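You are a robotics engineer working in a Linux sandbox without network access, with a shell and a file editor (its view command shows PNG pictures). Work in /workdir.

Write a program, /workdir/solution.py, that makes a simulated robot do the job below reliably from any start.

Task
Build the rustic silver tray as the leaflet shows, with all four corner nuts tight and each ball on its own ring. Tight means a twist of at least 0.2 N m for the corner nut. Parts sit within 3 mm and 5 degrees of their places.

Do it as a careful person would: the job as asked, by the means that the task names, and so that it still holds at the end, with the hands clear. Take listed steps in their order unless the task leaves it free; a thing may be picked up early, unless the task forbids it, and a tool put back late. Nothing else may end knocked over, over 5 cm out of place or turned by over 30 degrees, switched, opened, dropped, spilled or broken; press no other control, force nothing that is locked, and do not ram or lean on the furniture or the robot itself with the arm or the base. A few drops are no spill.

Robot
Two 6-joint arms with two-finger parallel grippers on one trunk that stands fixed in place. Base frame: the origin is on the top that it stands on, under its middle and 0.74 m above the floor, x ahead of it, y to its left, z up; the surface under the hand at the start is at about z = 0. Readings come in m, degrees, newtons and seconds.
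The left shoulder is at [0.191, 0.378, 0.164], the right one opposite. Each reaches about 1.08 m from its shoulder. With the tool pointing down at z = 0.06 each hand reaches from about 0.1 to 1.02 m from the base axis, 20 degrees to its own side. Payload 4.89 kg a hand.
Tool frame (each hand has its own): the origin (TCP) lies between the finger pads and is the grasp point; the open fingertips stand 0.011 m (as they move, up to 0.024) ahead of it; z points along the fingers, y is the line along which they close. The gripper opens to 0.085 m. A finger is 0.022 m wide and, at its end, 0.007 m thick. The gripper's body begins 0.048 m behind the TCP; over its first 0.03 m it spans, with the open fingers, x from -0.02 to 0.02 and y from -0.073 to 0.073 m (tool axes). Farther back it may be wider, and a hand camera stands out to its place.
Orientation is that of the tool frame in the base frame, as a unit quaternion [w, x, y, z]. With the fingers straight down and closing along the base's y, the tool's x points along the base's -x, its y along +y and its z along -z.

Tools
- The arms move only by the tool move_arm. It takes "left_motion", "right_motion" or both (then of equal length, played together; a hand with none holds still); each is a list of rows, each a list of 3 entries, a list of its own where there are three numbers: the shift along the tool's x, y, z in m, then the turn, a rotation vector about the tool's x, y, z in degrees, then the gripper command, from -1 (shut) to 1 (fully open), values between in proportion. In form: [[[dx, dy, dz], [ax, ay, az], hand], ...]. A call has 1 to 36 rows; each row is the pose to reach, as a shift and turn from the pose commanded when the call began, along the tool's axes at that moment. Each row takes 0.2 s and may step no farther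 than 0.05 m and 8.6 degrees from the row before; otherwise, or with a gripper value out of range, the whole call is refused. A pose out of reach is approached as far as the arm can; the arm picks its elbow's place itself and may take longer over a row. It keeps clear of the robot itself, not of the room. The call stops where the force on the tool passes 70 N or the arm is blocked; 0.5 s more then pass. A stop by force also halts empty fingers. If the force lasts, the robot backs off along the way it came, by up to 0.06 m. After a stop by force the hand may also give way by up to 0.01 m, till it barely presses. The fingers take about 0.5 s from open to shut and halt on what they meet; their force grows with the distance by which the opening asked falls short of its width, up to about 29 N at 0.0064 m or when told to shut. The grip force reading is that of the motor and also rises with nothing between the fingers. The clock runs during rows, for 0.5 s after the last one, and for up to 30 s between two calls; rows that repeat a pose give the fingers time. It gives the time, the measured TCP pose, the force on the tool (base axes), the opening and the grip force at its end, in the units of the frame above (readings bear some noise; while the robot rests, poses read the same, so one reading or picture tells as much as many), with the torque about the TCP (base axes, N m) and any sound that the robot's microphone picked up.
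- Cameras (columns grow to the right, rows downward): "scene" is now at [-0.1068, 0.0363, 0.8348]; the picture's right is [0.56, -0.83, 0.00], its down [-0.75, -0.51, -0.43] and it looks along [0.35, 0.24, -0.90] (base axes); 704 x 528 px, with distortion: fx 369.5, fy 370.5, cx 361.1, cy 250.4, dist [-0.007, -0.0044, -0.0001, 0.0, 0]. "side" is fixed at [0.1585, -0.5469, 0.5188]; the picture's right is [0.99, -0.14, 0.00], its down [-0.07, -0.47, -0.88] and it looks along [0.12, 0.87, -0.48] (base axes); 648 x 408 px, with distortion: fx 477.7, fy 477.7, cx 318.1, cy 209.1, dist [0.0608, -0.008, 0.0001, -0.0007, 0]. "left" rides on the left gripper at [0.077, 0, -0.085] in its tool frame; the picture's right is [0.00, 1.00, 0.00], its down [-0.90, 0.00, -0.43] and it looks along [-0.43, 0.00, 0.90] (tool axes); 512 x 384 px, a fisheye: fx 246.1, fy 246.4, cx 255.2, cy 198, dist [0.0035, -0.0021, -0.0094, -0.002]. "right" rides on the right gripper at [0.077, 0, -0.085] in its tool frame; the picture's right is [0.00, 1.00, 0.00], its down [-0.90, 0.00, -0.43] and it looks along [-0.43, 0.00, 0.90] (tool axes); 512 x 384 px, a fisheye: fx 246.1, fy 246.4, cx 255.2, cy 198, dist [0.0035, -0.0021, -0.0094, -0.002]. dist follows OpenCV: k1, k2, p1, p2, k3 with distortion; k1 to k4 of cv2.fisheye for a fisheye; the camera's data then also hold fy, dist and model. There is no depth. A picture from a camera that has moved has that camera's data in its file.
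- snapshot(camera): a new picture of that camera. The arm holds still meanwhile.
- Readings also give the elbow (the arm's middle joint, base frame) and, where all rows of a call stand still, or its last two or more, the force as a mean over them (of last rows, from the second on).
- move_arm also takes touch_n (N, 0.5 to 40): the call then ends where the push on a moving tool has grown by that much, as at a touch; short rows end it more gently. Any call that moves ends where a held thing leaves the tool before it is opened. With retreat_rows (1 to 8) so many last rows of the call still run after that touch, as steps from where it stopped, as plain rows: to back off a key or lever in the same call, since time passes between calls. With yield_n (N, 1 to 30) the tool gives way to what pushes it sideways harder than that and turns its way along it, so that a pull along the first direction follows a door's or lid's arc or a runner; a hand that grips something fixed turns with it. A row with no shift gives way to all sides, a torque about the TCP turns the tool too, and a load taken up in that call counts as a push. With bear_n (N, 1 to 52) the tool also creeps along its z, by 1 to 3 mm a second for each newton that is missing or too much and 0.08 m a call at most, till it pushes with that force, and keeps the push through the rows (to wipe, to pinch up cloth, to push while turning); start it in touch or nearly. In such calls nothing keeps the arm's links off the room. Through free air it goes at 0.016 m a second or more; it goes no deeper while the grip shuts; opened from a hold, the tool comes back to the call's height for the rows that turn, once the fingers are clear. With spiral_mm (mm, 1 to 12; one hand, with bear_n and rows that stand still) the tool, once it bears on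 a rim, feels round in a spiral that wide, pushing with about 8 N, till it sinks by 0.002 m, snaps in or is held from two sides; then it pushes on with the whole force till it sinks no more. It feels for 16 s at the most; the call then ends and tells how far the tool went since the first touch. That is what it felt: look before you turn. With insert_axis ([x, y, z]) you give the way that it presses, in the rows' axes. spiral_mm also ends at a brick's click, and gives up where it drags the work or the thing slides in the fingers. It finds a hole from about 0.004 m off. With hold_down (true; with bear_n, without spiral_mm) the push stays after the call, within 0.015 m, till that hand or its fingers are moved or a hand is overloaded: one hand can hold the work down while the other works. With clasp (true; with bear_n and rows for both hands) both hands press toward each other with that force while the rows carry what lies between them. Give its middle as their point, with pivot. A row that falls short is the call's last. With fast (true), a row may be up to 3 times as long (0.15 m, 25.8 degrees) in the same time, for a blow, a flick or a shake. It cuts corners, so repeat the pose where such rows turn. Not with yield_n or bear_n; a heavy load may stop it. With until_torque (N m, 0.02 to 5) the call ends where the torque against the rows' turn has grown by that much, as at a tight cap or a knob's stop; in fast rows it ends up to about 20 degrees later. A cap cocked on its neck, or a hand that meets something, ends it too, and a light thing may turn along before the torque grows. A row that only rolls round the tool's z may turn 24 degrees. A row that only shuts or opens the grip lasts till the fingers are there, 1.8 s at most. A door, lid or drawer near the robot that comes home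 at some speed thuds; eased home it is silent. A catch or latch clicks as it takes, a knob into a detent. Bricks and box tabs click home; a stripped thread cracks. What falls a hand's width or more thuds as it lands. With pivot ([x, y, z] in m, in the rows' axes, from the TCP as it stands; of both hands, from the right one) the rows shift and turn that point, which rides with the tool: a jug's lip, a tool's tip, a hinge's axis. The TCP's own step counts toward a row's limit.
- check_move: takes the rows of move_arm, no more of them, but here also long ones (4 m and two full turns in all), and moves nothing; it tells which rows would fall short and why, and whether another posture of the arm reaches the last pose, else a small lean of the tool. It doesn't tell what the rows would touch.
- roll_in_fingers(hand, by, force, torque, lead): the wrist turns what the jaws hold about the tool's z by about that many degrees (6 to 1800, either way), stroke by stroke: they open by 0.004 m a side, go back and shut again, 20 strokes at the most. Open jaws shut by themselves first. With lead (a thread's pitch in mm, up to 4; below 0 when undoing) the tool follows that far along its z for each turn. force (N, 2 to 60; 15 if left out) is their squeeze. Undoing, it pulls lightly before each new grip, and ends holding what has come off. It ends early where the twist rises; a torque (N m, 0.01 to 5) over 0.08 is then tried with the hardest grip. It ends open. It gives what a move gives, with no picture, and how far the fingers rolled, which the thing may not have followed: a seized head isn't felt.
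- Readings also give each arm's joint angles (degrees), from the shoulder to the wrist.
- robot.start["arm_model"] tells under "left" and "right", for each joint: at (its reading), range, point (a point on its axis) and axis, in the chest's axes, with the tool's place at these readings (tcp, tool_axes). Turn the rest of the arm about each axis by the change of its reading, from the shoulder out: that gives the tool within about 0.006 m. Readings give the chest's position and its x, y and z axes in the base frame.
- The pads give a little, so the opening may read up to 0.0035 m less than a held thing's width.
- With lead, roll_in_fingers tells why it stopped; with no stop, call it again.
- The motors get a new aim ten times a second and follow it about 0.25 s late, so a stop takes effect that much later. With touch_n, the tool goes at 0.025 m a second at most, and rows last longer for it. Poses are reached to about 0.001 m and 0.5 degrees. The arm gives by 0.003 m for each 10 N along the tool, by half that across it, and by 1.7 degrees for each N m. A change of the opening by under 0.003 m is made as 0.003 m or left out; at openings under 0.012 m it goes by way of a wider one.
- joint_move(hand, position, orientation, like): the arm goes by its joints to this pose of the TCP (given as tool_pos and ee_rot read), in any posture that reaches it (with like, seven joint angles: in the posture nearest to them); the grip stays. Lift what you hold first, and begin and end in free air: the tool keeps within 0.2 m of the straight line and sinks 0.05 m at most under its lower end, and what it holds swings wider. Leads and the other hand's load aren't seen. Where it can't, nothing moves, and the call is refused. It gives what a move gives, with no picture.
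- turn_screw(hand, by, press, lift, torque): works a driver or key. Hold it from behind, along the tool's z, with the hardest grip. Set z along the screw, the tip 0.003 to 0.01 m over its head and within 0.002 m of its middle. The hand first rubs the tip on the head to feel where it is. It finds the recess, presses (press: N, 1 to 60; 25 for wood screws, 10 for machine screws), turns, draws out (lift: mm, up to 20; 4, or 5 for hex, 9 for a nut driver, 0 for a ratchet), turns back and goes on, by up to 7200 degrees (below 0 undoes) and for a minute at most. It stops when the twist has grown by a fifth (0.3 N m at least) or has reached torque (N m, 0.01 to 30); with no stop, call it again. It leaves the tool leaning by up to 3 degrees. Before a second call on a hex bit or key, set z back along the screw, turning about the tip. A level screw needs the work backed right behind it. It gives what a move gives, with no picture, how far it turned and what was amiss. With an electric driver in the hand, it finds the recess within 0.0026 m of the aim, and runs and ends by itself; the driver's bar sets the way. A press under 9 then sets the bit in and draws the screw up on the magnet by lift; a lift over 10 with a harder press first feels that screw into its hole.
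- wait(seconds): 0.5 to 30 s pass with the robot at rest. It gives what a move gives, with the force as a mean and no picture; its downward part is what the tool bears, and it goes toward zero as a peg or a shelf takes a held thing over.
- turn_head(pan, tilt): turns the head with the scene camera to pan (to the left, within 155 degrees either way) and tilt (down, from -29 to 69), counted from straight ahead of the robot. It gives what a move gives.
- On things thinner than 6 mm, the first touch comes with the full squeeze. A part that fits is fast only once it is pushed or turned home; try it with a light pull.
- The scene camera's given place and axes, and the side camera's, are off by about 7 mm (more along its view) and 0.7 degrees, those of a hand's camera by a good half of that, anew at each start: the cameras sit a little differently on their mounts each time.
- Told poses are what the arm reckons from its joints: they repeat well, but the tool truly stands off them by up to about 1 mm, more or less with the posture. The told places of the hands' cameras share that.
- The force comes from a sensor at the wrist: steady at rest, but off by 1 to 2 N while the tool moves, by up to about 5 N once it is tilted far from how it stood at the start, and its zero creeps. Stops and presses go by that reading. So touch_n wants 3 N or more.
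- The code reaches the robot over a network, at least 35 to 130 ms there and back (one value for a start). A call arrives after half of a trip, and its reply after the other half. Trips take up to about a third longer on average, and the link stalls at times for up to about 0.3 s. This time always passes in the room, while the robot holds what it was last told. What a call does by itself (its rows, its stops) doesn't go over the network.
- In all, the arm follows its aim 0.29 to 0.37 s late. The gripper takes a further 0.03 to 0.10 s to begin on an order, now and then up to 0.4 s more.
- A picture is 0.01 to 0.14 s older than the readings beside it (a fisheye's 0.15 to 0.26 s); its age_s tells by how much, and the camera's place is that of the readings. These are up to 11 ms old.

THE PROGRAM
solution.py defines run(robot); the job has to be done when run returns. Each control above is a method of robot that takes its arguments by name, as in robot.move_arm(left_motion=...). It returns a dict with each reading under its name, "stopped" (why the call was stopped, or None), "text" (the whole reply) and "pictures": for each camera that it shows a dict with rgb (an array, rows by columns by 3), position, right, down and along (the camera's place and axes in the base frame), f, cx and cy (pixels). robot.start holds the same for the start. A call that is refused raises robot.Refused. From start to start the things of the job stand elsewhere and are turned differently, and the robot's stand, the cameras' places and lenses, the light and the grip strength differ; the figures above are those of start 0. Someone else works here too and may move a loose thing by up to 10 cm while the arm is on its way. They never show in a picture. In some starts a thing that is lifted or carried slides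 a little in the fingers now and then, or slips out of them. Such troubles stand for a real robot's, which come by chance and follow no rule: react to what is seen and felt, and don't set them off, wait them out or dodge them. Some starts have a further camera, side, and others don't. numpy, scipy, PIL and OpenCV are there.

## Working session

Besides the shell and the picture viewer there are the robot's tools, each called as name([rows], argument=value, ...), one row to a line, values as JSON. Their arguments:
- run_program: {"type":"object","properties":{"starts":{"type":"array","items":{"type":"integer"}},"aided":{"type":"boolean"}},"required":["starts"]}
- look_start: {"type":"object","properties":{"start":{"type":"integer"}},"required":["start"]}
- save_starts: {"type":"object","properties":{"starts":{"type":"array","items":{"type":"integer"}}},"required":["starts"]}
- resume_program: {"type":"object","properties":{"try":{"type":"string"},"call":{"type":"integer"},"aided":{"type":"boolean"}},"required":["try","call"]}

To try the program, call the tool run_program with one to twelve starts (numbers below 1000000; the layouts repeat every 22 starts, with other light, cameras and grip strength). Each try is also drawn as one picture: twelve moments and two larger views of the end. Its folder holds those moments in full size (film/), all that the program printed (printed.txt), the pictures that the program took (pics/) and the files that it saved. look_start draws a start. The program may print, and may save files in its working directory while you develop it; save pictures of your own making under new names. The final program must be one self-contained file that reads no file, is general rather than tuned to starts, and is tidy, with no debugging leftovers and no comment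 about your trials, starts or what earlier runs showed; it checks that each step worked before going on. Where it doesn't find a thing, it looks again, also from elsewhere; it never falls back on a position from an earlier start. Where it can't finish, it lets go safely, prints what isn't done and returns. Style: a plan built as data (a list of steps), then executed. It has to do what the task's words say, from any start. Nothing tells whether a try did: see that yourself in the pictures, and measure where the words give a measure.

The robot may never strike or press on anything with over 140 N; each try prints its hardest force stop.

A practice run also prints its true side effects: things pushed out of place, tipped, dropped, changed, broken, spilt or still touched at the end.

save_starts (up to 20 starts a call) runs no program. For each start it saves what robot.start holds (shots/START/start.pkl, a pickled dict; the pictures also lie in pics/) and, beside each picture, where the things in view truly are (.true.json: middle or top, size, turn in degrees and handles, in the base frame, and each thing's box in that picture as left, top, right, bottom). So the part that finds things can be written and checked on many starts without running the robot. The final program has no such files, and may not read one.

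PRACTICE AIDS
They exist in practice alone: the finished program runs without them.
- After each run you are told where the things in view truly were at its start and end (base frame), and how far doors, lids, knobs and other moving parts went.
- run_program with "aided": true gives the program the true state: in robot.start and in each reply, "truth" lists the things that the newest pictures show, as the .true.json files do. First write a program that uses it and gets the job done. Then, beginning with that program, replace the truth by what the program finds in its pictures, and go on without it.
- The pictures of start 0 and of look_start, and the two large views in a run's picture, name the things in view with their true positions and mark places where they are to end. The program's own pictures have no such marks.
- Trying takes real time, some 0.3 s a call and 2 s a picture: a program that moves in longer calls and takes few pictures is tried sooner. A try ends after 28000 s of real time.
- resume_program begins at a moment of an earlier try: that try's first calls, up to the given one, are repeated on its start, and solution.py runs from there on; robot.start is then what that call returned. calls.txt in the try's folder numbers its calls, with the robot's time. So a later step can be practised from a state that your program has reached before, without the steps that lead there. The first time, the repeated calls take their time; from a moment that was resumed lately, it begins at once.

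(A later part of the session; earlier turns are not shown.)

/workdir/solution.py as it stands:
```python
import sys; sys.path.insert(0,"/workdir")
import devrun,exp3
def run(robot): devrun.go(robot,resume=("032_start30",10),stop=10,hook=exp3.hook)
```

```bash
cd /workdir && wc -l src/*.py && cat st.sh && cat build.py
```

```text
  301 src/1_parts.py
  299 src/2_vision.py
  203 src/3_arm.py
  130 src/4_grips.py
  271 src/5_bench.py
  514 src/6_skills.py
   61 src/7_plan.py
 1779 total
#!/bin/bash
# st.sh "args of devrun.go"
cd /workdir; python3 build.py
printf 'import sys; sys.path.insert(0,"/workdir")\nimport devrun\ndef run(robot): devrun.go(robot,%s)\n' "$1" > solution.py
import glob,sys
txt=''.join(open(f).read() for f in sorted(glob.glob('/workdir/src/[0-9]_*.py')))
open('/workdir/prog.py','w').write(txt)
if len(sys.argv)>1: open('/workdir/solution.py','w').write(txt)
```

```bash
cd /workdir && cat src/1_parts.py src/2_vision.py
```

```text
"""Builds the rustic silver tray: slats, handles, cap nuts, rings and balls, in the leaflet's order.

Everything is found by fitting the parts' outlines to the pictures of the hand cameras.
Lengths are in metres, angles in degrees, and poses are 4 x 4 matrices in the base frame.
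"""
import copy
import functools
import itertools
from dataclasses import dataclass, replace

import cv2
import numpy as np
from scipy import fft, ndimage
from scipy.spatial.transform import Rotation


# ---------------------------------------------------------------- poses

def shift(x=0.0, y=0.0, z=0.0):
    pose = np.eye(4)
    pose[:3, 3] = x, y, z
    return pose


def turn(x=0.0, y=0.0, z=0.0):
    """The pose turned by this rotation vector."""
    pose = np.eye(4)
    pose[:3, :3] = Rotation.from_rotvec([x, y, z], degrees=True).as_matrix()
    return pose


def twist(values):
    return shift(*values[:3]) @ turn(*values[3:])


def untwist(pose):
    return np.r_[pose[:3, 3], Rotation.from_matrix(pose[:3, :3]).as_rotvec(degrees=True)]


def apply(pose, points):
    return np.asarray(points) @ pose[:3, :3].T + pose[:3, 3]


def unit(vectors):
    return vectors / (np.linalg.norm(vectors, axis=-1, keepdims=True) + 1e-12)


def wrap(angle):
    return (angle + 180) % 360 - 180


def yaw_of(pose):
    return np.degrees(np.arctan2(-pose[0, 1], pose[1, 1]))


def tilt_of(pose):
    return np.degrees(np.arccos(min(1.0, abs(pose[2, 2]))))


def level(pose, z=0.0):
    """The pose laid level at this height."""
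    return shift(*pose[:2, 3], z) @ turn(z=yaw_of(pose))


def apart(pose, other):
    """The level distance between two poses."""
    return np.linalg.norm(pose[:2, 3] - other[:2, 3])


inverse = np.linalg.inv


# ---------------------------------------------------------------- the parts of the kit

@dataclass(frozen=True)
class Kind:
    """A sort of part. Its frame lies in the middle of its underside, x along its length."""
    name: str
    shape: str
    length: float
    width: float
    height: float
    colour: str
    upright: 'Kind' = None


FLOOR = Kind('floor', 'floor', 0.28, 0.18, 0.012, 'pale')
TRAY = Kind('tray', 'tray', 0.28, 0.18, 0.012, 'pale')
PEG = Kind('peg', 'peg', 0.026, 0.026, 0.004, 'brown')
LONG_SLAT = Kind('long slat', 'slat', 0.28, 0.022, 0.012, 'pale')
SHORT_SLAT = Kind('short slat', 'slat', 0.18, 0.022, 0.012, 'brown')
HANDLE = Kind('handle', 'slat', 0.18, 0.022, 0.012, 'brown')
NUT = Kind('cap nut', 'nut', 0.026, 0.026, 0.024, 'silver')
RING = Kind('ring', 'ring', 0.038, 0.038, 0.015, 'black')
WHITE_BALL = Kind('white ball', 'ball', 0.046, 0.046, 0.046, 'pale')
LARGE_BALL = Kind('large silver ball', 'ball', 0.056, 0.056, 0.056, 'silver')
SMALL_BALL = Kind('small silver ball', 'ball', 0.040, 0.040, 0.040, 'silver')
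GOLD_BALL = Kind('gold ball', 'ball', 0.043, 0.043, 0.043, 'gold')

# What a part is seen and gripped as once it has fallen on its side.
TOPPLED = {kind: Kind(f'{kind.name} on its side', 'toppled', *size, kind.colour, kind) for kind, size in [
    (LONG_SLAT, (0.28, 0.012, 0.022)), (SHORT_SLAT, (0.18, 0.012, 0.022)), (HANDLE, (0.18, 0.012, 0.022)),
    (RING, (0.038, 0.015, 0.038)), (NUT, (0.024, 0.026, 0.026))]}

POSTS = [(0.125, 0.075), (-0.125, 0.075), (-0.125, -0.075), (0.125, -0.075)]
PEGS = [(-0.082, 0.012), (-0.027, -0.021), (0.027, 0.021), (0.082, -0.012)]
POST_TOP, POST_SHOULDER, POST_RADIUS = 0.071, 0.06, 0.004
HOLE_INSET, HOLE_RADIUS, RING_BORE = 0.015, 0.0048, 0.0144
BAR_HALF, BAR_HEIGHT, BAR_RADIUS = 0.04, 0.039, 0.005
NUT_PROFILE = [(0.013, 0.0), (0.013, 0.014), (0.0088, 0.0215), (0.0055, 0.024)]
MAT_TOP = 0.008

# Bounds on log brightness, log red/green and log green/blue, each relative to the bench's wood.
COLOURS = {
    'pale': ([-0.25, -0.26, -0.45], [1.0, -0.05, -0.10]),
    'silver': ([-0.35, -0.30, -0.50], [1.0, -0.04, -0.10]),
    'brown': ([-1.3, 0.02, -0.22], [-0.1, 0.30, 0.12]),
    'black': ([-2.5, -0.35, -0.50], [-0.2, -0.03, -0.10]),
    'gold': ([-0.6, -0.12, 0.20], [0.8, 0.25, 1.5]),
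    'bench': ([-0.7, -0.06, -0.12], [0.5, 0.06, 0.12]),
}
# The mix of red, green and blue in which a colour exceeds what usually lies round it.
EXCESS = {'pale': (-0.5, 0, 1), 'silver': (-0.5, 0, 1), 'brown': (1, 0, -1.5), 'gold': (1, 0, -1.5),
          'black': (-1, -1, -1), 'any': (0, 0, 0)}


@dataclass(eq=False)
class Thing:
    """A part at a pose. Its marks are things fixed to it, posed in its frame, by which it is seen."""
    kind: Kind
    pose: np.ndarray
    score: float = 0.0
    marks: tuple = ()

    def moved(self, change):
        return replace(self, pose=change @ self.pose)


def circle(radius, z, centre=(0.0, 0.0), count=32):
    """Points and tangents of a level circle, clockwise from above."""
    angles = np.linspace(0, 2 * np.pi, count, endpoint=False)
    outward = np.c_[np.cos(angles), np.sin(angles), np.zeros(count)]
    return outward * radius + [*centre, z], np.cross(outward, [0, 0, 1.0])


def box(low, high):
    return np.array(list(itertools.product(*zip(low, high))), float)


BAR_CORNERS = box([-BAR_HALF - BAR_RADIUS, -BAR_RADIUS, HANDLE.height],
                  [BAR_HALF + BAR_RADIUS, BAR_RADIUS, BAR_HEIGHT + BAR_RADIUS])


def lathe(profile):
    return np.vstack([circle(radius, z, count=48)[0] for radius, z in profile])


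def holes(kind):
    return [(side * (kind.length / 2 - HOLE_INSET), 0.0) for side in (1, -1)]


def stance(kind):
    """The pose of the part itself in the frame of a kind, which differs once it has toppled."""
    if kind.upright is None:
        return np.eye(4)
    fall = turn(y=90) if kind.upright is NUT else turn(x=90)
    return shift(z=kind.height / 2) @ fall @ shift(z=-kind.upright.height / 2)


def has_bar(kind):
    return HANDLE in (kind, kind.upright)


def is_round(kind):
    return kind.length == kind.width


def bar_axis(kind):
    return apply(stance(kind), np.linspace([-0.028, 0, BAR_HEIGHT], [0.028, 0, BAR_HEIGHT], 10))


def corners(kind):
    """Points whose convex hull is the body of a part, without a handle's bar or the floor's posts."""
    radius = kind.width / 2
    if kind.upright:
        return apply(stance(kind), corners(kind.upright))
    if kind.shape == 'ball':
        angles = np.linspace(0, np.pi, 9)
        return lathe(zip(radius * np.sin(angles), radius * (1 - np.cos(angles))))
    if kind.shape == 'nut':
        return lathe(NUT_PROFILE)
    if kind.shape in ('ring', 'peg'):
        return lathe([(radius, 0), (radius, kind.height)])
    return box([-kind.length / 2, -radius, 0], [kind.length / 2, radius, kind.height])


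def silhouette(points, eye, count):
    """Evenly spread points and tangents on the outline of a convex body, as seen from the eye."""
    along = unit(points.mean(axis=0) - eye)
    across = unit(np.cross(along, np.eye(3)[np.argmin(abs(along))]))
    rays = points - eye
    flat = np.c_[rays @ across, rays @ np.cross(along, across)] / np.maximum(rays @ along, 1e-3)[:, None]
    loop = points[cv2.convexHull(flat.astype(np.float32), returnPoints=False).ravel()]
    sides = np.roll(loop, -1, axis=0) - loop
    ends = np.cumsum(np.linalg.norm(sides, axis=1))
    places = (np.arange(count) + 0.5) * ends[-1] / count
    index = np.searchsorted(ends, places)
    tangents = unit(sides[index])
    return loop[index] + sides[index] - tangents * (ends[index] - places)[:, None], tangents


def join(curves):
    return tuple(np.vstack(column) for column in zip(*curves))


def edge(curve, colour, keep=slice(None)):
    """A curve, or a piece of it, with the colour that is expected on its inner side."""
    points, tangents = curve[0][keep], curve[1][keep]
    return points, tangents, np.tile(EXCESS[colour], (len(points), 1))


def walls_shown(curve, eye):
    """For each point of a level rim: how wide the wall under it looks, per height of wall."""
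    return (np.cross([0, 0, 1.0], curve[1]) * (eye - curve[0])).sum(axis=1) / eye[2]


def outline(kind, eye):
    """The edges that a part shows to an eye in its own frame, in groups."""
    radius, top = kind.width / 2, kind.height
    if kind.shape == 'tray':
        return []
    if kind.shape == 'ball':
        sight = eye - [0, 0, radius]
        share = radius / max(np.linalg.norm(sight), 1.1 * radius)
        facing = Rotation.align_vectors([sight], [[0, 0, 1]])[0]
        points, tangents = circle(radius * np.sqrt(1 - share ** 2), radius * share, count=48)
        return [edge((facing.apply(points) + [0, 0, radius], facing.apply(tangents)), 'any')]
    rim = silhouette(corners(kind), eye, max(40, round(kind.length * 500)))
    if kind.shape == 'nut':
        return [join([edge(rim, kind.colour), edge(circle(*NUT_PROFILE[2]), kind.colour)])]
    if kind.shape == 'ring':
        outer, foot = circle(radius, top), circle(RING_BORE, 0.0)
        wall = walls_shown(outer, eye)
        lower = rim[0][:, 2] < top - 1e-6
        return [join([edge(circle(RING_BORE, top), 'black'), edge(outer, 'pale', wall > 0.12),
                      edge(outer, 'black', wall < 0.12), edge(rim, 'black', lower), edge(foot, 'pale', wall < -0.2)])]
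    if kind.shape == 'floor':
        return [edge(rim, kind.colour, rim[0][:, 2] > top - 1e-6)]
    if kind.shape == 'slat':
        face = silhouette(corners(kind)[1::2], eye, len(rim[0]))
        walled = walls_shown(face, eye) > 0.15
        groups = [join([edge(face, kind.colour, ~walled), edge(face, 'pale', walled)]),
                  join(edge(circle(HOLE_RADIUS, top, hole, 24), 'black') for hole in holes(kind))]
    elif kind.length > 0.1:
        ends = abs(rim[1][:, 0]) < 0.7
        groups = [edge(rim, kind.colour, ~ends), edge(rim, kind.colour, ends)]
    else:
        groups = [edge(rim, kind.colour)]
    if has_bar(kind):
        axis = bar_axis(kind)
        aside = unit(np.cross(eye - axis[0], [1.0, 0, 0])) * BAR_RADIUS
        groups.append(join(edge((axis + side * aside, np.tile([side, 0.0, 0], (10, 1))), 'silver') for side in (1, -1)))
    return groups


def edges_of(thing, eye):
    """The outline of a thing together with that of its marks, less their holes, in its own frame."""
    marks = [(mark.pose, *curve) for mark in thing.marks for curve in outline(mark.kind, apply(inverse(mark.pose), eye))[::2]]
    return outline(thing.kind, eye) + [(apply(pose, points), tangents @ pose[:3, :3].T, excess)
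                                       for pose, points, tangents, excess in marks]


def patches(kind):
    """Groups of points at which a part shows a colour, each with that colour."""
    top = kind.height
    if kind.shape in ('floor', 'tray'):
        return [(circle(0.052, top)[0], kind.colour)]
    if kind.length > 0.1:
        half = np.linspace([0.05 if kind is HANDLE else 0.0, 0, top], [kind.length / 2 - 0.024, 0, top], 12)
        return [(half, kind.colour), (half * [-1, 1, 1], kind.colour)] + [(bar_axis(kind), 'silver')] * has_bar(kind)
    if kind.shape == 'ring':
        return [(circle((kind.width / 2 + RING_BORE) / 2, top)[0], kind.colour)]
    z = 0.5 * top if kind.shape == 'ball' else 0.9 * top
    return [(lathe([(share * kind.width, z) for share in (0.08, 0.16, 0.24)]), kind.colour)]


# ---------------------------------------------------------------- the gripper's shape

def finger_reach(gap):
    """How far the fingertips stand ahead of the TCP at this opening."""
    return np.sqrt(0.05715 ** 2 - (gap / 2 - 0.005) ** 2) - 0.0321


def gripper_boxes(gap):
    """Boxes in the tool frame that cover the pads, the fingers, the knuckles and the palm."""
    tip, inner = finger_reach(gap), gap / 2
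    halves = [([-0.011, inner, tip - 0.014], [0.011, inner + 0.007, tip]),
              ([-0.011, inner, tip - 0.04], [0.011, inner + 0.0125, tip - 0.014]),
              ([-0.016, inner, -0.048], [0.016, inner + 0.031, tip - 0.04]),
              ([-0.02, 0.0, -0.09], [0.02, 0.052 + inner / 2, -0.048])]
    return [box(low, high) * [1, side, 1] for low, high in halves for side in (1, -1)]


# ---------------------------------------------------------------- seeing

def sample(image, pixels):
    """The image's values at these (column, row) places."""
    places = pixels.reshape(len(pixels), -1, 2).astype(np.float32)
    values = cv2.remap(image, places, None, cv2.INTER_LINEAR)
    return values.reshape(pixels.shape[:-1] + image.shape[2:])


def colour_size(change):
    """The size of changes in red, green and blue; hue counts for more than brightness."""
    light = change.mean(axis=-1, keepdims=True)
    return np.linalg.norm(light + 2.5 * (change - light), axis=-1) / np.sqrt(3)


def is_colour(tones, colour):
    low, high = COLOURS[colour]
    return ((tones > low) & (tones < high)).all(axis=-1)


class View:
    """One picture of a hand camera. The mount is that camera's correction, shared by its views."""

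    def __init__(self, picture, tool, gap, mount):
        self.lens, self.tool, self.mount = picture, tool, mount
        axes = np.array([picture['right'], picture['down'], picture['along']], float).T
        self.told = shift(*picture['position'])
        self.told[:3, :3] = Rotation.from_matrix(axes).as_matrix()
        rgb = picture['rgb'].astype(np.float32) + 4
        rows, columns = np.indices(rgb.shape[:2])
        lit = np.hypot(columns - picture['cx'], rows - picture['cy']) < 1.05 * picture['f']
        self.clear = cv2.erode(lit.astype(np.uint8), np.ones((5, 5), np.uint8), borderValue=0)
        for points in gripper_boxes(gap):
            self.hide(apply(tool, points))
        logs = np.log(cv2.GaussianBlur(rgb, (0, 0), 0.8))
        seen = logs[self.clear > 0]
        warmth = seen[:, 0] - seen[:, 2]
        wooden = (warmth > np.percentile(warmth, 92) - 0.15) & (seen[:, 1] > np.percentile(seen[:, 1], 35))
        wood = np.median(seen[wooden] if wooden.any() else seen, axis=0)
        self.image = rgb / np.exp(wood)
        red, green, blue = np.moveaxis(logs - wood, 2, 0)
        self.tones = np.dstack([(red + green + blue) / 3, red - green, green - blue])

    def camera(self):
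        return self.told @ twist(self.mount)

    def project(self, points, camera=None):
        x, y, z = np.moveaxis(apply(inverse(self.camera() if camera is None else camera), points), -1, 0)
        aside = np.hypot(x, y) + 1e-12
        angle = np.minimum(np.arctan2(aside, z), 1.4)
        scale = angle * np.polyval([*self.lens['dist'][::-1], 1], angle ** 2) / aside
        return np.stack([self.lens['f'] * x * scale + self.lens['cx'], self.lens['fy'] * y * scale + self.lens['cy']], -1)

    def hide(self, points):
        """Marks the convex body with these corners as standing in the way."""
        rim = self.project(silhouette(points, self.camera()[:3, 3], 120)[0])
        polygon = [np.round(rim).astype(np.int32)]
        cv2.fillPoly(self.clear, polygon, 0)
        cv2.polylines(self.clear, polygon, True, 0, 7)

    def without(self, things):
        """This view, with the places of these things left out."""
        view = copy.copy(self)
        view.clear = self.clear.copy()
        for thing in things:
            view.hide(apply(thing.pose, corners(thing.kind)))
            if has_bar(thing.kind):
                view.hide(apply(thing.pose @ stance(thing.kind), BAR_CORNERS))
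        return view

    def shows(self, pixels):
        return sample(self.clear, pixels) > 0

    def edges(self, pose, curve, window):
        """Looks across each point of a posed curve for the likeliest edge within so many pixels."""
        points, tangents, excess = curve
        pixels = self.project(apply(pose, points))
        along = unit(self.project(apply(pose, points + tangents * 1e-4)) - pixels)
        inward = along[:, ::-1] * [-1, 1]
        steps = np.arange(-window - 1, window + 1.01, 0.25)
        line = pixels[:, None] + steps[:, None] * inward[:, None]
        before, middle, after = (sample(self.image, line + k * along[:, None]) for k in (-1, 0, 1))
        profile, steps = (before + middle + after) / 3, steps[4:-4]
        change = profile[:, 8:] - profile[:, :-8]
        slope, drift = colour_size(change), colour_size((after - before)[:, 4:-4])
        belief = np.where((change * excess[:, None]).sum(axis=2) < 0, 0.3, 1.0) * slope ** 2 / (slope ** 2 + 3 * drift ** 2 + 1e-9)
        best = (np.arange(len(points)), np.argmax(slope * belief * np.exp(-0.5 * (steps / window) ** 2), axis=1))
        crest = np.maximum(slope - 0.6 * slope[best][:, None], 0) * (abs(steps - steps[best[1], None]) < 1.3)
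        offsets = crest @ steps / (crest.sum(axis=1) + 1e-9)
        contrast = slope[best] / (profile[:, 4:-4].mean(axis=2)[best] + 0.1)
        strength = np.clip((contrast - 0.03) / 0.09, 0, 1) * belief[best]
        return pixels + offsets[:, None] * inward, inward, offsets, strength, self.shows(pixels)

    def outline(self, thing):
        """The thing's groups of edges, in its own frame, as they face this camera."""
        return edges_of(thing, apply(inverse(thing.pose), self.camera()[:3, 3]))

    def shares(self, thing):
        """For each of the thing's groups of edges, how well it is found, from 0 to 1; nan if it is out of view."""
        shares = []
        for curve in self.outline(thing):
            offsets, strength, shown = self.edges(thing.pose, curve, 2)[2:] if len(curve[0]) else np.zeros((3, 1))
            shares.append(np.mean((strength * np.exp(-(offsets / 1.8) ** 2))[shown]) if shown.mean() > 0.3 else np.nan)
        return np.array(shares)

    def tones_at(self, points):
        pixels = self.project(points)
        return sample(self.tones, pixels)[self.shows(pixels)]

    def has_colours(self, thing):
        for points, colour in patches(thing.kind):
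            tones = self.tones_at(apply(thing.pose, points))
            if len(tones) < 3 or not is_colour(np.median(tones, axis=0), colour):
                return False
        return True

    def rate(self, thing):
        """How surely the picture shows the whole thing at its pose, from 0 to 1."""
        shown = self.shows(self.project(apply(thing.pose, join(self.outline(thing))[0]))).mean()
        return self.has_colours(thing) * match(thing, [self]) * min(1.0, shown / 0.75)

    def stands_out(self, thing):
        """Whether a thing's surroundings are other than pale, as those of a print on the leaflet are."""
        around = self.tones_at(apply(thing.pose, circle(thing.kind.length / 2 + 0.008, thing.kind.height / 2)[0]))
        return len(around) > 8 and is_colour(around, 'pale').mean() < 0.3


def match(thing, views):
    """How well the thing's edges are found where the views show them, from 0 to 1."""
    groups = np.transpose([view.shares(thing) for view in views])
    shares = [np.nanmean(group) for group in groups if not np.isnan(group).all()]
    if len(shares) < (1 if thing.kind.length < 0.1 else 2):
        return 0.0
    return np.median(shares) if thing.kind is TRAY else (np.mean(shares) + min(shares)) / 2


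def fit(thing, views, spread, windows=(6, 4, 2, 2), mount_spread=(0,) * 6):
    """Returns the thing moved till its outline lies on the edges in the views.

    The spread tells how far its pose may be off, along and about its own axes.
    With a mount_spread, the mount of the one camera that took the views is corrected as well.
    """
    start, first_mount = thing.pose, views[0].mount.copy()
    scale = np.r_[spread, mount_spread]
    values, free = np.zeros(12), np.flatnonzero(scale)
    for window in windows:
        found = []
        for view in views:
            curve = join(view.outline(thing))
            pixels, normals, _, strength, shown = view.edges(thing.pose, curve, window)
            found.append((curve[0], pixels, normals, strength * shown))

        def misses(trial):
            pose, remount = start @ twist(trial[:6] * scale[:6]), (trial - values)[6:] * scale[6:]
            seen = [view.project(apply(pose, edges[0]), view.told @ twist(view.mount + remount))
                    for view, edges in zip(views, found)]
            return np.concatenate([((place - edges[1]) * edges[2]).sum(axis=1) for place, edges in zip(seen, found)])

        miss = misses(values)
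        slopes = np.stack([(misses(values + 1e-3 * np.eye(12)[k]) - miss) / 1e-3 for k in free], axis=1)
        trust, step = np.concatenate([edges[3] for edges in found]), np.zeros(len(free))
        for width in window * np.array([1.0, 0.5, 0.3, 0.2, 0.2]):
            weights = trust / (1 + ((miss + slopes @ step) / width) ** 2) / (0.6 * window) ** 2
            step = -np.linalg.solve(slopes.T * weights @ slopes + np.eye(len(free)),
                                    slopes.T @ (weights * miss) + values[free])
        values[free] += step
        views[0].mount[:] = first_mount + values[6:] * scale[6:]
        thing = replace(thing, pose=start @ twist(values[:6] * scale[:6]))
    return replace(thing, score=match(thing, views))


def best_fit(thing, changes, views, *settings):
    """The best of the fits that begin at these changes of the thing's pose; the first is favoured."""
    fits = [fit(replace(thing, pose=thing.pose @ change), views, *settings) for change in changes]
    return max(fits, key=lambda found: found.score + 0.03 * (found is fits[0]))


def refit(thing, views, spread):
    """The better of a fit that keeps to the nearest edges and one that looks farther afield."""
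    return max((fit(thing, views, spread, windows) for windows in ((2, 2, 2), (6, 4, 2, 2))), key=lambda found: found.score)


def moved_lengthwise(thing, views, reach):
    """A long thing, shifted along its length to where it matches best."""
    moves = (replace(thing, pose=thing.pose @ shift(x)) for x in np.arange(-reach, reach + 0.001, 0.002))
    return max(moves, key=lambda moved: match(moved, views))


def lying_spread(kind):
    """How far a first guess at a lying part's pose may be off."""
    if kind.shape in ('floor', 'tray'):
        return [0.01, 0.01, 0.001, 0, 0, 4]
    if is_round(kind):
        return [0.01, 0.01, 0.003, 0, 0, 0]
    return [0.01, 0.01, 0.003, 0, 2, 4] if kind.length > 0.1 else [0.01, 0.01, 0.003, 0, 0, 10]


def distinct_yaws(kind):
    """The turns about the upright under which a part has to be looked for."""
    if is_round(kind):
        return np.zeros(1)
    widest = 180 if kind.upright in (NUT, HANDLE) else 90
    return np.arange(-widest, widest, 2 if kind.length > 0.1 else 10)


def guesses(view, thing, radius):
    """Level poses within the radius of the thing's, where edges run as its own do seen from above."""
    kind = thing.kind
    cell = 0.002 if kind.length > 0.1 else 0.001
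    size = fft.next_fast_len(int((2 * radius + kind.length + 0.02) / cell))
    points, tangents, _ = join(edges_of(thing, np.array([0, 0, 9.0])))
    across = (np.arange(size) - size // 2) * cell
    x, y, z = thing.pose[:3, 3]
    ground = np.stack(np.broadcast_arrays(across[:, None] + x, across + y, z + np.median(points[:, 2])), axis=-1)
    pixels = view.project(ground)
    top = cv2.GaussianBlur(sample(view.tones, pixels) * np.float32([1, 2.5, 2.5]), (0, 0), 0.001 / cell)
    slopes = [cv2.Sobel(top, cv2.CV_32F, *order) * (0.001 / 8 / cell) for order in ((0, 1), (1, 0))]
    field = ((slopes[0] + 1j * slopes[1]) ** 2).sum(axis=2).astype(np.complex64)
    field *= view.shows(pixels) / (abs(field) + 0.015 ** 2)
    blur = np.exp(-2 * (np.pi * 0.001 * fft.fftfreq(size, cell)) ** 2).astype(np.float32)
    spectrum = fft.fft2(field) * blur[:, None] * blur
    best, yaws = np.zeros((size, size), np.float32), np.zeros((size, size))
    for yaw in yaw_of(thing.pose) + distinct_yaws(kind):
        cells = np.round(apply(turn(z=yaw), points)[:, :2] / cell).astype(int) % size
        runs = apply(turn(z=yaw), tangents)
        stencil = np.zeros((size, size), np.complex64)
        np.add.at(stencil, tuple(cells.T), -(runs[:, 0] + 1j * runs[:, 1]) ** 2 / len(points))
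        match = fft.ifft2(spectrum * fft.fft2(stencil).conj()).real
        yaws[match > best] = yaw
        best = np.maximum(best, match)
    best *= np.hypot(across[:, None], across) < radius
    peaks = np.argwhere((best > 0.15) & (best == cv2.dilate(best, np.ones((9, 9), np.uint8))))
    peaks = sorted(map(tuple, peaks), key=lambda peak: -best[peak])[:40]
    return [shift(*ground[peak][:2], z) @ turn(z=yaws[peak]) for peak in peaks]


def overlap(thing, other):
    """Whether two things claim the same spot."""
    for first, second in ((thing, other), (other, thing)):
        x, y, z = apply(inverse(first.pose), second.pose[:3, 3])
        along = abs(first.pose[:3, 0] @ second.pose[:3, 0]) > 0.97 or min(first.kind.length, second.kind.length) < 0.1
        if along and abs(x) < first.kind.length / 2 and abs(y) < max(0.011, first.kind.width / 2) and abs(z) < 0.02:
            return True
    return False


def distinct(things):
    """The things, best first, less those that only explain a better one's spot."""
    kept = []
    for thing in sorted(things, key=lambda thing: -thing.score - 0.3 * (has_bar(thing.kind) or thing.kind.shape == 'ball')):
        if not any(overlap(thing, other) for other in kept):
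            kept.append(thing)
    return kept


def sure(thing, allowance=0.0):
    """Whether a thing matches well enough; less will do where it is expected anyway."""
    least = {NUT: 0.36, RING: 0.5, TRAY: 0.45}.get(thing.kind.upright or thing.kind, 0.55)
    return thing.score > max(least - allowance, 0.36)


def detect(view, thing, radius):
    """All that the view shows of the thing's kind within the radius of its pose."""
    found = []
    for pose in guesses(view, thing, radius):
        guess = replace(thing, pose=pose)
        if view.has_colours(guess):
            guess = fit(guess, [view], lying_spread(thing.kind))
            found.append(replace(guess, score=view.rate(guess)))
    return distinct(filter(sure, found))


def measure(thing, views):
    """The thing fitted to views from two sides, in all the ways in which it can lie askew."""
    kind = thing.kind
    if kind.length < 0.1:
        return refit(thing, views, [0.005, 0.005, 0.005, 0, 0, 0 if is_round(kind) else 10])
    middle, spread = shift(z=kind.height / 2), [0.005, 0.005, 0.005, 10, 6, 3]
    rolls = [middle @ turn(x=roll) @ inverse(middle) for roll in (0, -22, 22)]
    return max(best_fit(thing, rolls, views, spread), fit(thing, views, spread, (2, 2, 2)), key=lambda found: found.score)


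def detect_anywhere(views, kind, middle, radius):
    """All that two views show of a kind near a spot, on the bench or propped up by other things."""
    long, found = kind.length > 0.1, []
    for view, z in itertools.product(views, (MAT_TOP, 0.03, 0.055)):
        likely = [Thing(kind, pose) for pose in guesses(view, Thing(kind, shift(*middle, z)), radius)]
        for guess in [thing for thing in likely if view.has_colours(thing)][:6]:
            spread = [0.01, 0.01, 0.015, 0, 8 * long, 0 if is_round(kind) else 5]
            pitches = [turn(y=pitch) for pitch in ((0, -12, 12) if long else (0,))]
            guess = best_fit(guess, pitches, views, spread, (12, 8, 4, 2))
            if long:
                guess = moved_lengthwise(guess, [view], 0.03)
            if not any(overlap(guess, other) and other.score > guess.score for other in found):
                guess = measure(guess, views)
                found.append(replace(guess, score=np.mean([view.rate(guess) for view in views])))
    return distinct(filter(sure, found))
```

```bash
cd /workdir && cat src/3_arm.py src/4_grips.py
```

```text
# ---------------------------------------------------------------- the arms

SIDES = {'left': 1, 'right': -1}
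DOWN = turn(y=180)
SHOULDER_HEIGHT, UPPER_ARM, FOREARM, ARM_LENGTH = 0.164, 0.425, 0.392, 0.8165
WRIST_ASIDE, WRIST_AHEAD, HAND_LENGTH = 0.134, 0.1, 0.242
SHOULDER_SWEEP = 0.19
CAMERA_PLACE = [0.077, 0.0, -0.085]
FULL_GAP = 0.085
STILL_ROWS = 3


class Trouble(Exception):
    """A step did not go as planned; the message says how."""


class Arm:
    """One arm with its gripper and camera. The readings are shared between the two arms."""

    def __init__(self, robot, hand, readings):
        self.robot, self.hand, self.readings = robot, hand, readings
        self.side = SIDES[hand]
        self.base = np.array(robot.start['arm_model'][hand]['point'][0][:2])
        self.mount = np.zeros(6)
        self.opening = FULL_GAP
        self.held = None
        self.aim = None
        self.mishaps = []

    @property
    def tool(self):
        w, x, y, z = self.readings[self.hand + '_ee_rot']
        pose = shift(*self.readings[self.hand + '_tool_pos'])
        pose[:3, :3] = Rotation.from_quat([x, y, z, w]).as_matrix()
        return pose

    @property
    def gap(self):
        return self.readings[self.hand + '_finger_gap']

    @property
    def torque(self):
        """The torque about the upright with which the hand is turning something clockwise."""
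        return self.readings[self.hand + '_moment'][2]

    def load(self):
        """The held part, in the base frame."""
        return self.held.moved(self.tool)

    def heading(self, point):
        """The direction of the arm's plane when the wrist stands over this point."""
        x, y = point[:2] - self.base
        return np.degrees(np.arctan2(y, x) + self.side * np.arcsin(min(1.0, WRIST_ASIDE / np.hypot(x, y))))

    def posture(self, tool):
        """For a tool pose: the heading, how far out and up from the shoulder the forearm ends, and the wrist's roll."""
        wrist = tool[:3, 3] - HAND_LENGTH * tool[:3, 2]
        heading = self.heading(wrist)
        ahead, aside = turn(z=heading)[:3, :2].T
        link = unit(np.cross(tool[:3, 2], aside))
        end = wrist - WRIST_AHEAD * link - [*self.base, SHOULDER_HEIGHT]
        roll = np.degrees(np.arctan2(-link @ tool[:3, 1], -link @ tool[:3, 0]))
        return heading, end @ ahead, end[2], roll

    def leeway(self, tool):
        """How far a pose is from the limits of reach and roll, the own shoulder, the mast and the other arm."""
        heading, out, up, roll = self.posture(tool)
        span = np.hypot(out, up)
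        rise = np.arctan2(up, out) + np.arccos(np.clip((UPPER_ARM ** 2 + span ** 2 - FOREARM ** 2) / (2 * UPPER_ARM * span), -1, 1))
        elbow = self.base + turn(z=heading)[:2, :2] @ [UPPER_ARM * np.cos(rise), -self.side * WRIST_ASIDE]
        flange, tip, camera = apply(tool, [[0, 0, -0.2], [0, 0, 0], CAMERA_PLACE])[:, :2]
        nearest = np.interp(tool[2, 3], [0.035, 0.085], [0.247, 0.226]) + 0.0005 * tilt_of(tool)
        other_base = self.base * [1, -1]
        return min(ARM_LENGTH - span,
                   up + SHOULDER_HEIGHT - 0.14,
                   (171 - abs(roll)) / 1000,
                   np.linalg.norm(flange - self.base) - nearest,
                   np.linalg.norm(elbow) - 0.072,
                   min(np.linalg.norm(tip), np.linalg.norm(flange)) - 0.1,
                   min(np.linalg.norm(tip - other_base), np.linalg.norm(flange - other_base)) - 0.145,
                   np.linalg.norm(camera - other_base) - 0.1)

    def room(self, tool, points):
        """How far points that the tool carries stay from the mast and the shoulders, seen from above."""
        shoulder = self.base + turn(z=self.posture(tool)[0])[:2, :2] @ [0, -self.side * WRIST_ASIDE]
        columns = [(self.base, 0.11), (shoulder, 0.12), (self.base * [1, -1], SHOULDER_SWEEP + 0.02), (np.zeros(2), 0.09)]
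        return min(np.linalg.norm(points[:, :2] - middle, axis=1).min() - radius for middle, radius in columns)

    def raised(self, tool, height):
        """The pose moved straight up or down to the height, or as high as the arm reaches."""
        _, out, up, _ = self.posture(tool)
        room = np.sqrt(max((ARM_LENGTH - 0.002) ** 2 - out ** 2, 0.0)) - up
        return shift(z=min(height - tool[2, 3], room)) @ tool

    def play(self, path, openings=None, **options):
        """Moves through these poses, one row each. Returns why it stopped, or None."""
        start, self.aim = self.tool, path[-1]
        openings = [self.opening] * len(path) if openings is None else openings
        for first in range(0, len(path), 36):
            steps = [untwist(inverse(start) @ pose) for pose in path[first:first + 36]]
            rows = [[step[:3].tolist(), step[3:].tolist(), 2 * opening / FULL_GAP - 1]
                    for step, opening in zip(steps, openings[first:])]
            try:
                self.readings.update(self.robot.move_arm(**{self.hand + '_motion': rows}, **options))
            except self.robot.Refused as refusal:
                raise Trouble(f'a move of the {self.hand} arm was refused: {refusal}') from refusal
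            start, self.opening = path[first + len(rows) - 1], openings[first + len(rows) - 1]
            if self.readings['stopped']:
                break
        return self.readings['stopped']

    def follow(self, path):
        """Moves through free air and comes to rest."""
        stopped = self.play(path + [path[-1]] * STILL_ROWS)
        miss = untwist(inverse(self.tool) @ path[-1])
        if stopped or np.linalg.norm(miss[:3]) > 0.02 or np.linalg.norm(miss[3:]) > 4:
            raise Trouble(f'the {self.hand} arm did not get to {path[-1][:3, 3].round(3)}: {stopped or "it fell short"}')

    def go(self, goal):
        self.follow(line(self.tool, goal))

    def swing(self, goal, height):
        """The way from above the tool to above a goal: round the arm's base, and no farther ahead than its ends."""
        ends = [self.raised(pose, max(height, pose[2, 3])) for pose in (self.tool, goal)]
        ahead = max(ends[0][0, 3], ends[1][0, 3], self.base[0] + 0.33) - self.base[0]

        def polar(pose):
            x, y = pose[:2, 3] - self.base
            lean = untwist(inverse(turn(z=yaw_of(pose)) @ DOWN) @ pose)[3:]
            roll = self.posture(pose)[3]
            return np.r_[np.arctan2(y, x), np.hypot(x, y), max(height, pose[2, 3]),
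                         roll + wrap(yaw_of(pose) - self.heading(pose[:3, 3]) - roll), lean]

        first, last = polar(ends[0]), polar(ends[1])

        def between(share):
            bearing, radius, z, roll, *lean = first + (last - first) * share
            wide = min(0.33, min(first[1], last[1]) + 0.2 * abs(last[0] - first[0]) + 0.001 * abs(last[3] - first[3]))
            radius += max(0.0, wide - radius) * min(1.0, 4 * share, 4 - 4 * share)
            radius = min(radius, ahead / max(np.cos(bearing), 1e-3))
            point = self.base + radius * np.array([np.cos(bearing), np.sin(bearing)])
            return self.raised(shift(*point, z) @ turn(z=roll + self.heading(point)) @ DOWN @ turn(*lean), z)

        return [between(share) for share in np.linspace(0, 1, 121)]

    def travel(self, goal, height=0.2):
        """Rises, swings over to the goal, and comes down."""
        swing = self.swing(goal, height)
        self.follow(thin(line(self.tool, swing[0], 0.01) + swing + line(swing[-1], goal, 0.01), self.tool))

    def settle(self, goal, within, points=((0, 0, 0),)):
        """Brings these points of the tool closely to where the goal has them, coming in from a little above."""
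        for _ in range(4):
            if np.linalg.norm((apply(self.tool, points) - apply(goal, points)) * [1, 1, 0.3], axis=1).max() < within:
                break
            detour = shift(z=0.006) @ goal
            self.follow(line(self.tool, detour) + [detour, goal])

    def lower(self, goal, touch=4.0):
        """Moves slowly to the pose, but stops at a touch. Returns whether it touched."""
        return bool(self.play(line(self.tool, goal, 0.004) + [goal], touch_n=touch))

    def bear_down(self, path):
        """Presses lightly downward while the hand moves through these poses."""
        self.play(path, bear_n=4, insert_axis=(-self.tool[2, :3]).tolist())

    def feel_round(self):
        """Bears down while the hand goes round in shrinking circles."""
        radii = np.linspace(0.0025, 0, 24)
        self.bear_down([shift(*turn(z=60 * k)[:2, 0] * radius) @ self.tool for k, radius in enumerate(radii)])

    def set_opening(self, opening):
        self.play([self.tool] * 3, [opening] * 3)

    def park(self):
        """Turns the arm to the back, so that its shoulder leaves the bench to the other arm."""
        point = self.base + 0.48 * turn(z=150 * self.side)[:2, 0]
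        goal = shift(*point, 0.3) @ turn(z=self.heading(point)) @ DOWN
        if apart(self.tool, goal) > 0.03:
            self.travel(goal, 0.3)

    def look(self):
        picture = self.robot.snapshot(camera=self.hand)['pictures'][self.hand]
        return View(picture, self.tool, self.gap, self.mount)


def line(start, goal, stride=0.04):
    """The poses of a straight move, in steps that one row may take."""
    change = untwist(inverse(start) @ goal)
    count = int(max(np.linalg.norm(change[:3]) / stride, np.linalg.norm(change[3:]) / 8)) + 1
    return [start @ twist(change * k / count) for k in range(1, count + 1)]


def thin(path, start):
    """The fewest of a path's closely spaced poses that rows can follow."""
    kept = [start]
    for pose, following in zip(path, path[1:]):
        step = untwist(inverse(kept[-1]) @ following)
        if np.linalg.norm(step[:3]) > 0.045 or np.linalg.norm(step[3:]) > 8:
            kept += line(kept[-1], pose, 0.046)
    return kept[1:] + line(kept[-1], path[-1], 0.046)


# ---------------------------------------------------------------- choosing a grip

def blocks(thing):
    """Rounded boxes (pose, half sizes, rounding) that cover a thing."""
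    kind = thing.kind
    if kind.upright:
        return blocks(Thing(kind.upright, thing.pose @ stance(kind)))
    middle = thing.pose @ shift(z=kind.height / 2)
    if is_round(kind):
        return [(middle, [0, 0, 0], kind.width / 2)]
    found = [(middle, [kind.length / 2, kind.width / 2, kind.height / 2], 0.0)]
    if kind is HANDLE:
        found.append((thing.pose @ shift(z=BAR_HEIGHT - 0.012), [BAR_HALF, 0, 0.012], BAR_RADIUS))
    if kind.shape in ('floor', 'tray'):
        found = [(thing.pose @ shift(*post), [0, 0, POST_TOP - POST_RADIUS], POST_RADIUS) for post in POSTS]
    return found


class Obstacles:
    def __init__(self, things, extra=()):
        poses, halves, roundings = zip(*[block for thing in things for block in blocks(thing)], *extra)
        self.frames, self.halves, self.roundings = inverse(poses), np.array(halves), np.array(roundings)

    def distance(self, points):
        """The least distance of the points from the obstacles; below zero one is inside."""
        local = points @ self.frames[:, :3, :3].transpose(0, 2, 1) + self.frames[:, None, :3, 3]
        beyond = abs(local) - self.halves[:, None]
        distances = np.linalg.norm(np.maximum(beyond, 0), axis=2) + np.minimum(beyond.max(axis=2), 0)
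        return (distances - self.roundings[:, None]).min()


@functools.lru_cache
def hand_points(gap):
    """Points all over the gripper, its camera and the wrist, in the tool frame."""
    solids = gripper_boxes(gap) + [box([0.06, -0.02, -0.11], [0.095, 0.02, -0.07]),
                                   box([-0.035, -0.035, -0.28], [0.035, 0.035, -0.12])]
    return np.vstack([np.vstack([solid, (solid[:4] + solid[4:]) / 2, (solid[::2] + solid[1::2]) / 2]) for solid in solids])


def grips(kind):
    """Ways to hold a part: (cost, the tool's pose in the part's frame)."""
    offsets = {0.28: [0.045, 0.03, 0.06, 0.0], 0.18: [0.0, -0.015, 0.015]}.get(kind.length, [0.0])
    if kind.shape == 'ball' or kind.upright is NUT:
        middle, lowest = kind.height / 2, kind.height / 2 - (0.008 if kind.upright else 0.012)
    elif kind.upright:
        middle, lowest = kind.height - 0.007, kind.height - 0.013
    else:
        middle, lowest = 0.007, 0.003 if kind is NUT else 0.001
    facings = (0, 180) if kind.upright in (NUT, HANDLE) else (0,)
    for offset, facing, lean in itertools.product(offsets, facings, (0, 12, -12, 24, -24, 34)):
        depth = (middle - lowest - 0.011 * abs(np.sin(np.radians(lean)))) / np.cos(np.radians(lean))
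        grip = shift(offset, 0, middle) @ turn(z=facing) @ turn(x=180) @ turn(y=lean) @ shift(z=depth - finger_reach(kind.width))
        yield 0.08 * abs(lean) + 15 * abs(offset - offsets[0]), grip


def spins(kind):
    """The turns about its upright axis under which a part looks the same."""
    step = 15 if is_round(kind) else 360 if kind.upright in (NUT, HANDLE) else 180
    return [turn(z=angle) for angle in range(0, 360, step)]


def landings(kind, spot):
    """The poses in which a part can be let go to end upright at a spot; a toppled one falls the last bit by itself."""
    if kind.upright is None:
        return [spot @ spin for spin in spins(kind)]
    tip = {NUT: turn(y=-55), HANDLE: turn(x=-62)}.get(kind.upright, turn(x=-45)) @ shift(z=-kind.height / 2)
    tip = shift(z=-apply(tip, corners(kind))[:, 2].min()) @ tip
    return [spot @ spin @ tip for spin in spins(kind.upright)]


def off_the_bench(tool, gap, top):
    """The tool's pose, lifted if need be so that the fingers clear a top of this height."""
    return shift(z=max(0.0, top + 0.001 - apply(tool, hand_points(gap))[:, 2].min())) @ tool


def strain(arm, tool, gap, obstacles):
    """The cost of coming straight down to a pose with the fingers this wide; infinite if it can't be done."""
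    leeway = min(arm.leeway(tool), arm.leeway(shift(z=max(0.03, 0.115 - tool[2, 3])) @ tool))
    room = obstacles.distance(apply(tool, hand_points(gap))) if leeway > 0 else -1.0
    if room < -0.002:
        return np.inf
    mishaps = sum(apart(tool, other) < 0.09 and abs(wrap(yaw_of(tool) - yaw_of(other))) < 45 for other in arm.mishaps)
    return 400 * max(0.0, 0.007 - room) + 10 * max(0.0, 0.03 - room) + 100 * max(0.0, 0.012 - leeway) + 1.5 * mishaps


def opening_to_take(kind):
    return kind.width + 0.014


def opening_to_leave(kind):
    return kind.width + 0.008


def holding_frame(thing):
    """The frame in which a lying part is gripped. The jaws follow half of a slat's roll and undo the rest."""
    roll = np.degrees(np.arcsin(thing.pose[2, 1]))
    middle = shift(z=thing.kind.height / 2)
    return thing.pose @ middle @ turn(x=-roll / 2) @ inverse(middle)


@dataclass
class Route:
    """How one arm takes a thing, under which spin and by which grip, and the pose in which it leaves it."""
    cost: float
    arm: Arm
    thing: Thing
    spin: np.ndarray
    grip: np.ndarray
    goal: np.ndarray

    def taking(self):
        """The tool's pose at the pick."""
        return off_the_bench(holding_frame(self.thing) @ self.spin @ self.grip, opening_to_take(self.thing.kind), 0.0)


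def best_route(arms, thing, goals, at_pick, at_goal, drawback):
    """The cheapest way for one arm to bring a thing to one of the goals, or None."""
    kind, frame, routes = thing.kind, holding_frame(thing), []
    for arm, (cost, grip) in itertools.product(arms, grips(kind)):
        if routes and cost > min(route.cost for route in routes):
            continue
        picks = [strain(arm, frame @ spin @ grip, opening_to_take(kind), at_pick) + 0.002 * abs(yaw_of(frame @ spin @ grip))
                 for spin in spins(kind)]
        if min(picks) < np.inf:
            places = [strain(arm, goal @ grip, opening_to_leave(kind), at_goal) + drawback(arm, goal @ grip) for goal in goals]
            cost += min(picks) + min(places) + 2 * apart(goals[0], shift(*arm.base))
            routes.append(Route(cost, arm, thing, spins(kind)[np.argmin(picks)], grip, goals[np.argmin(places)]))
    return min((route for route in routes if route.cost < np.inf), key=lambda route: route.cost, default=None)
```

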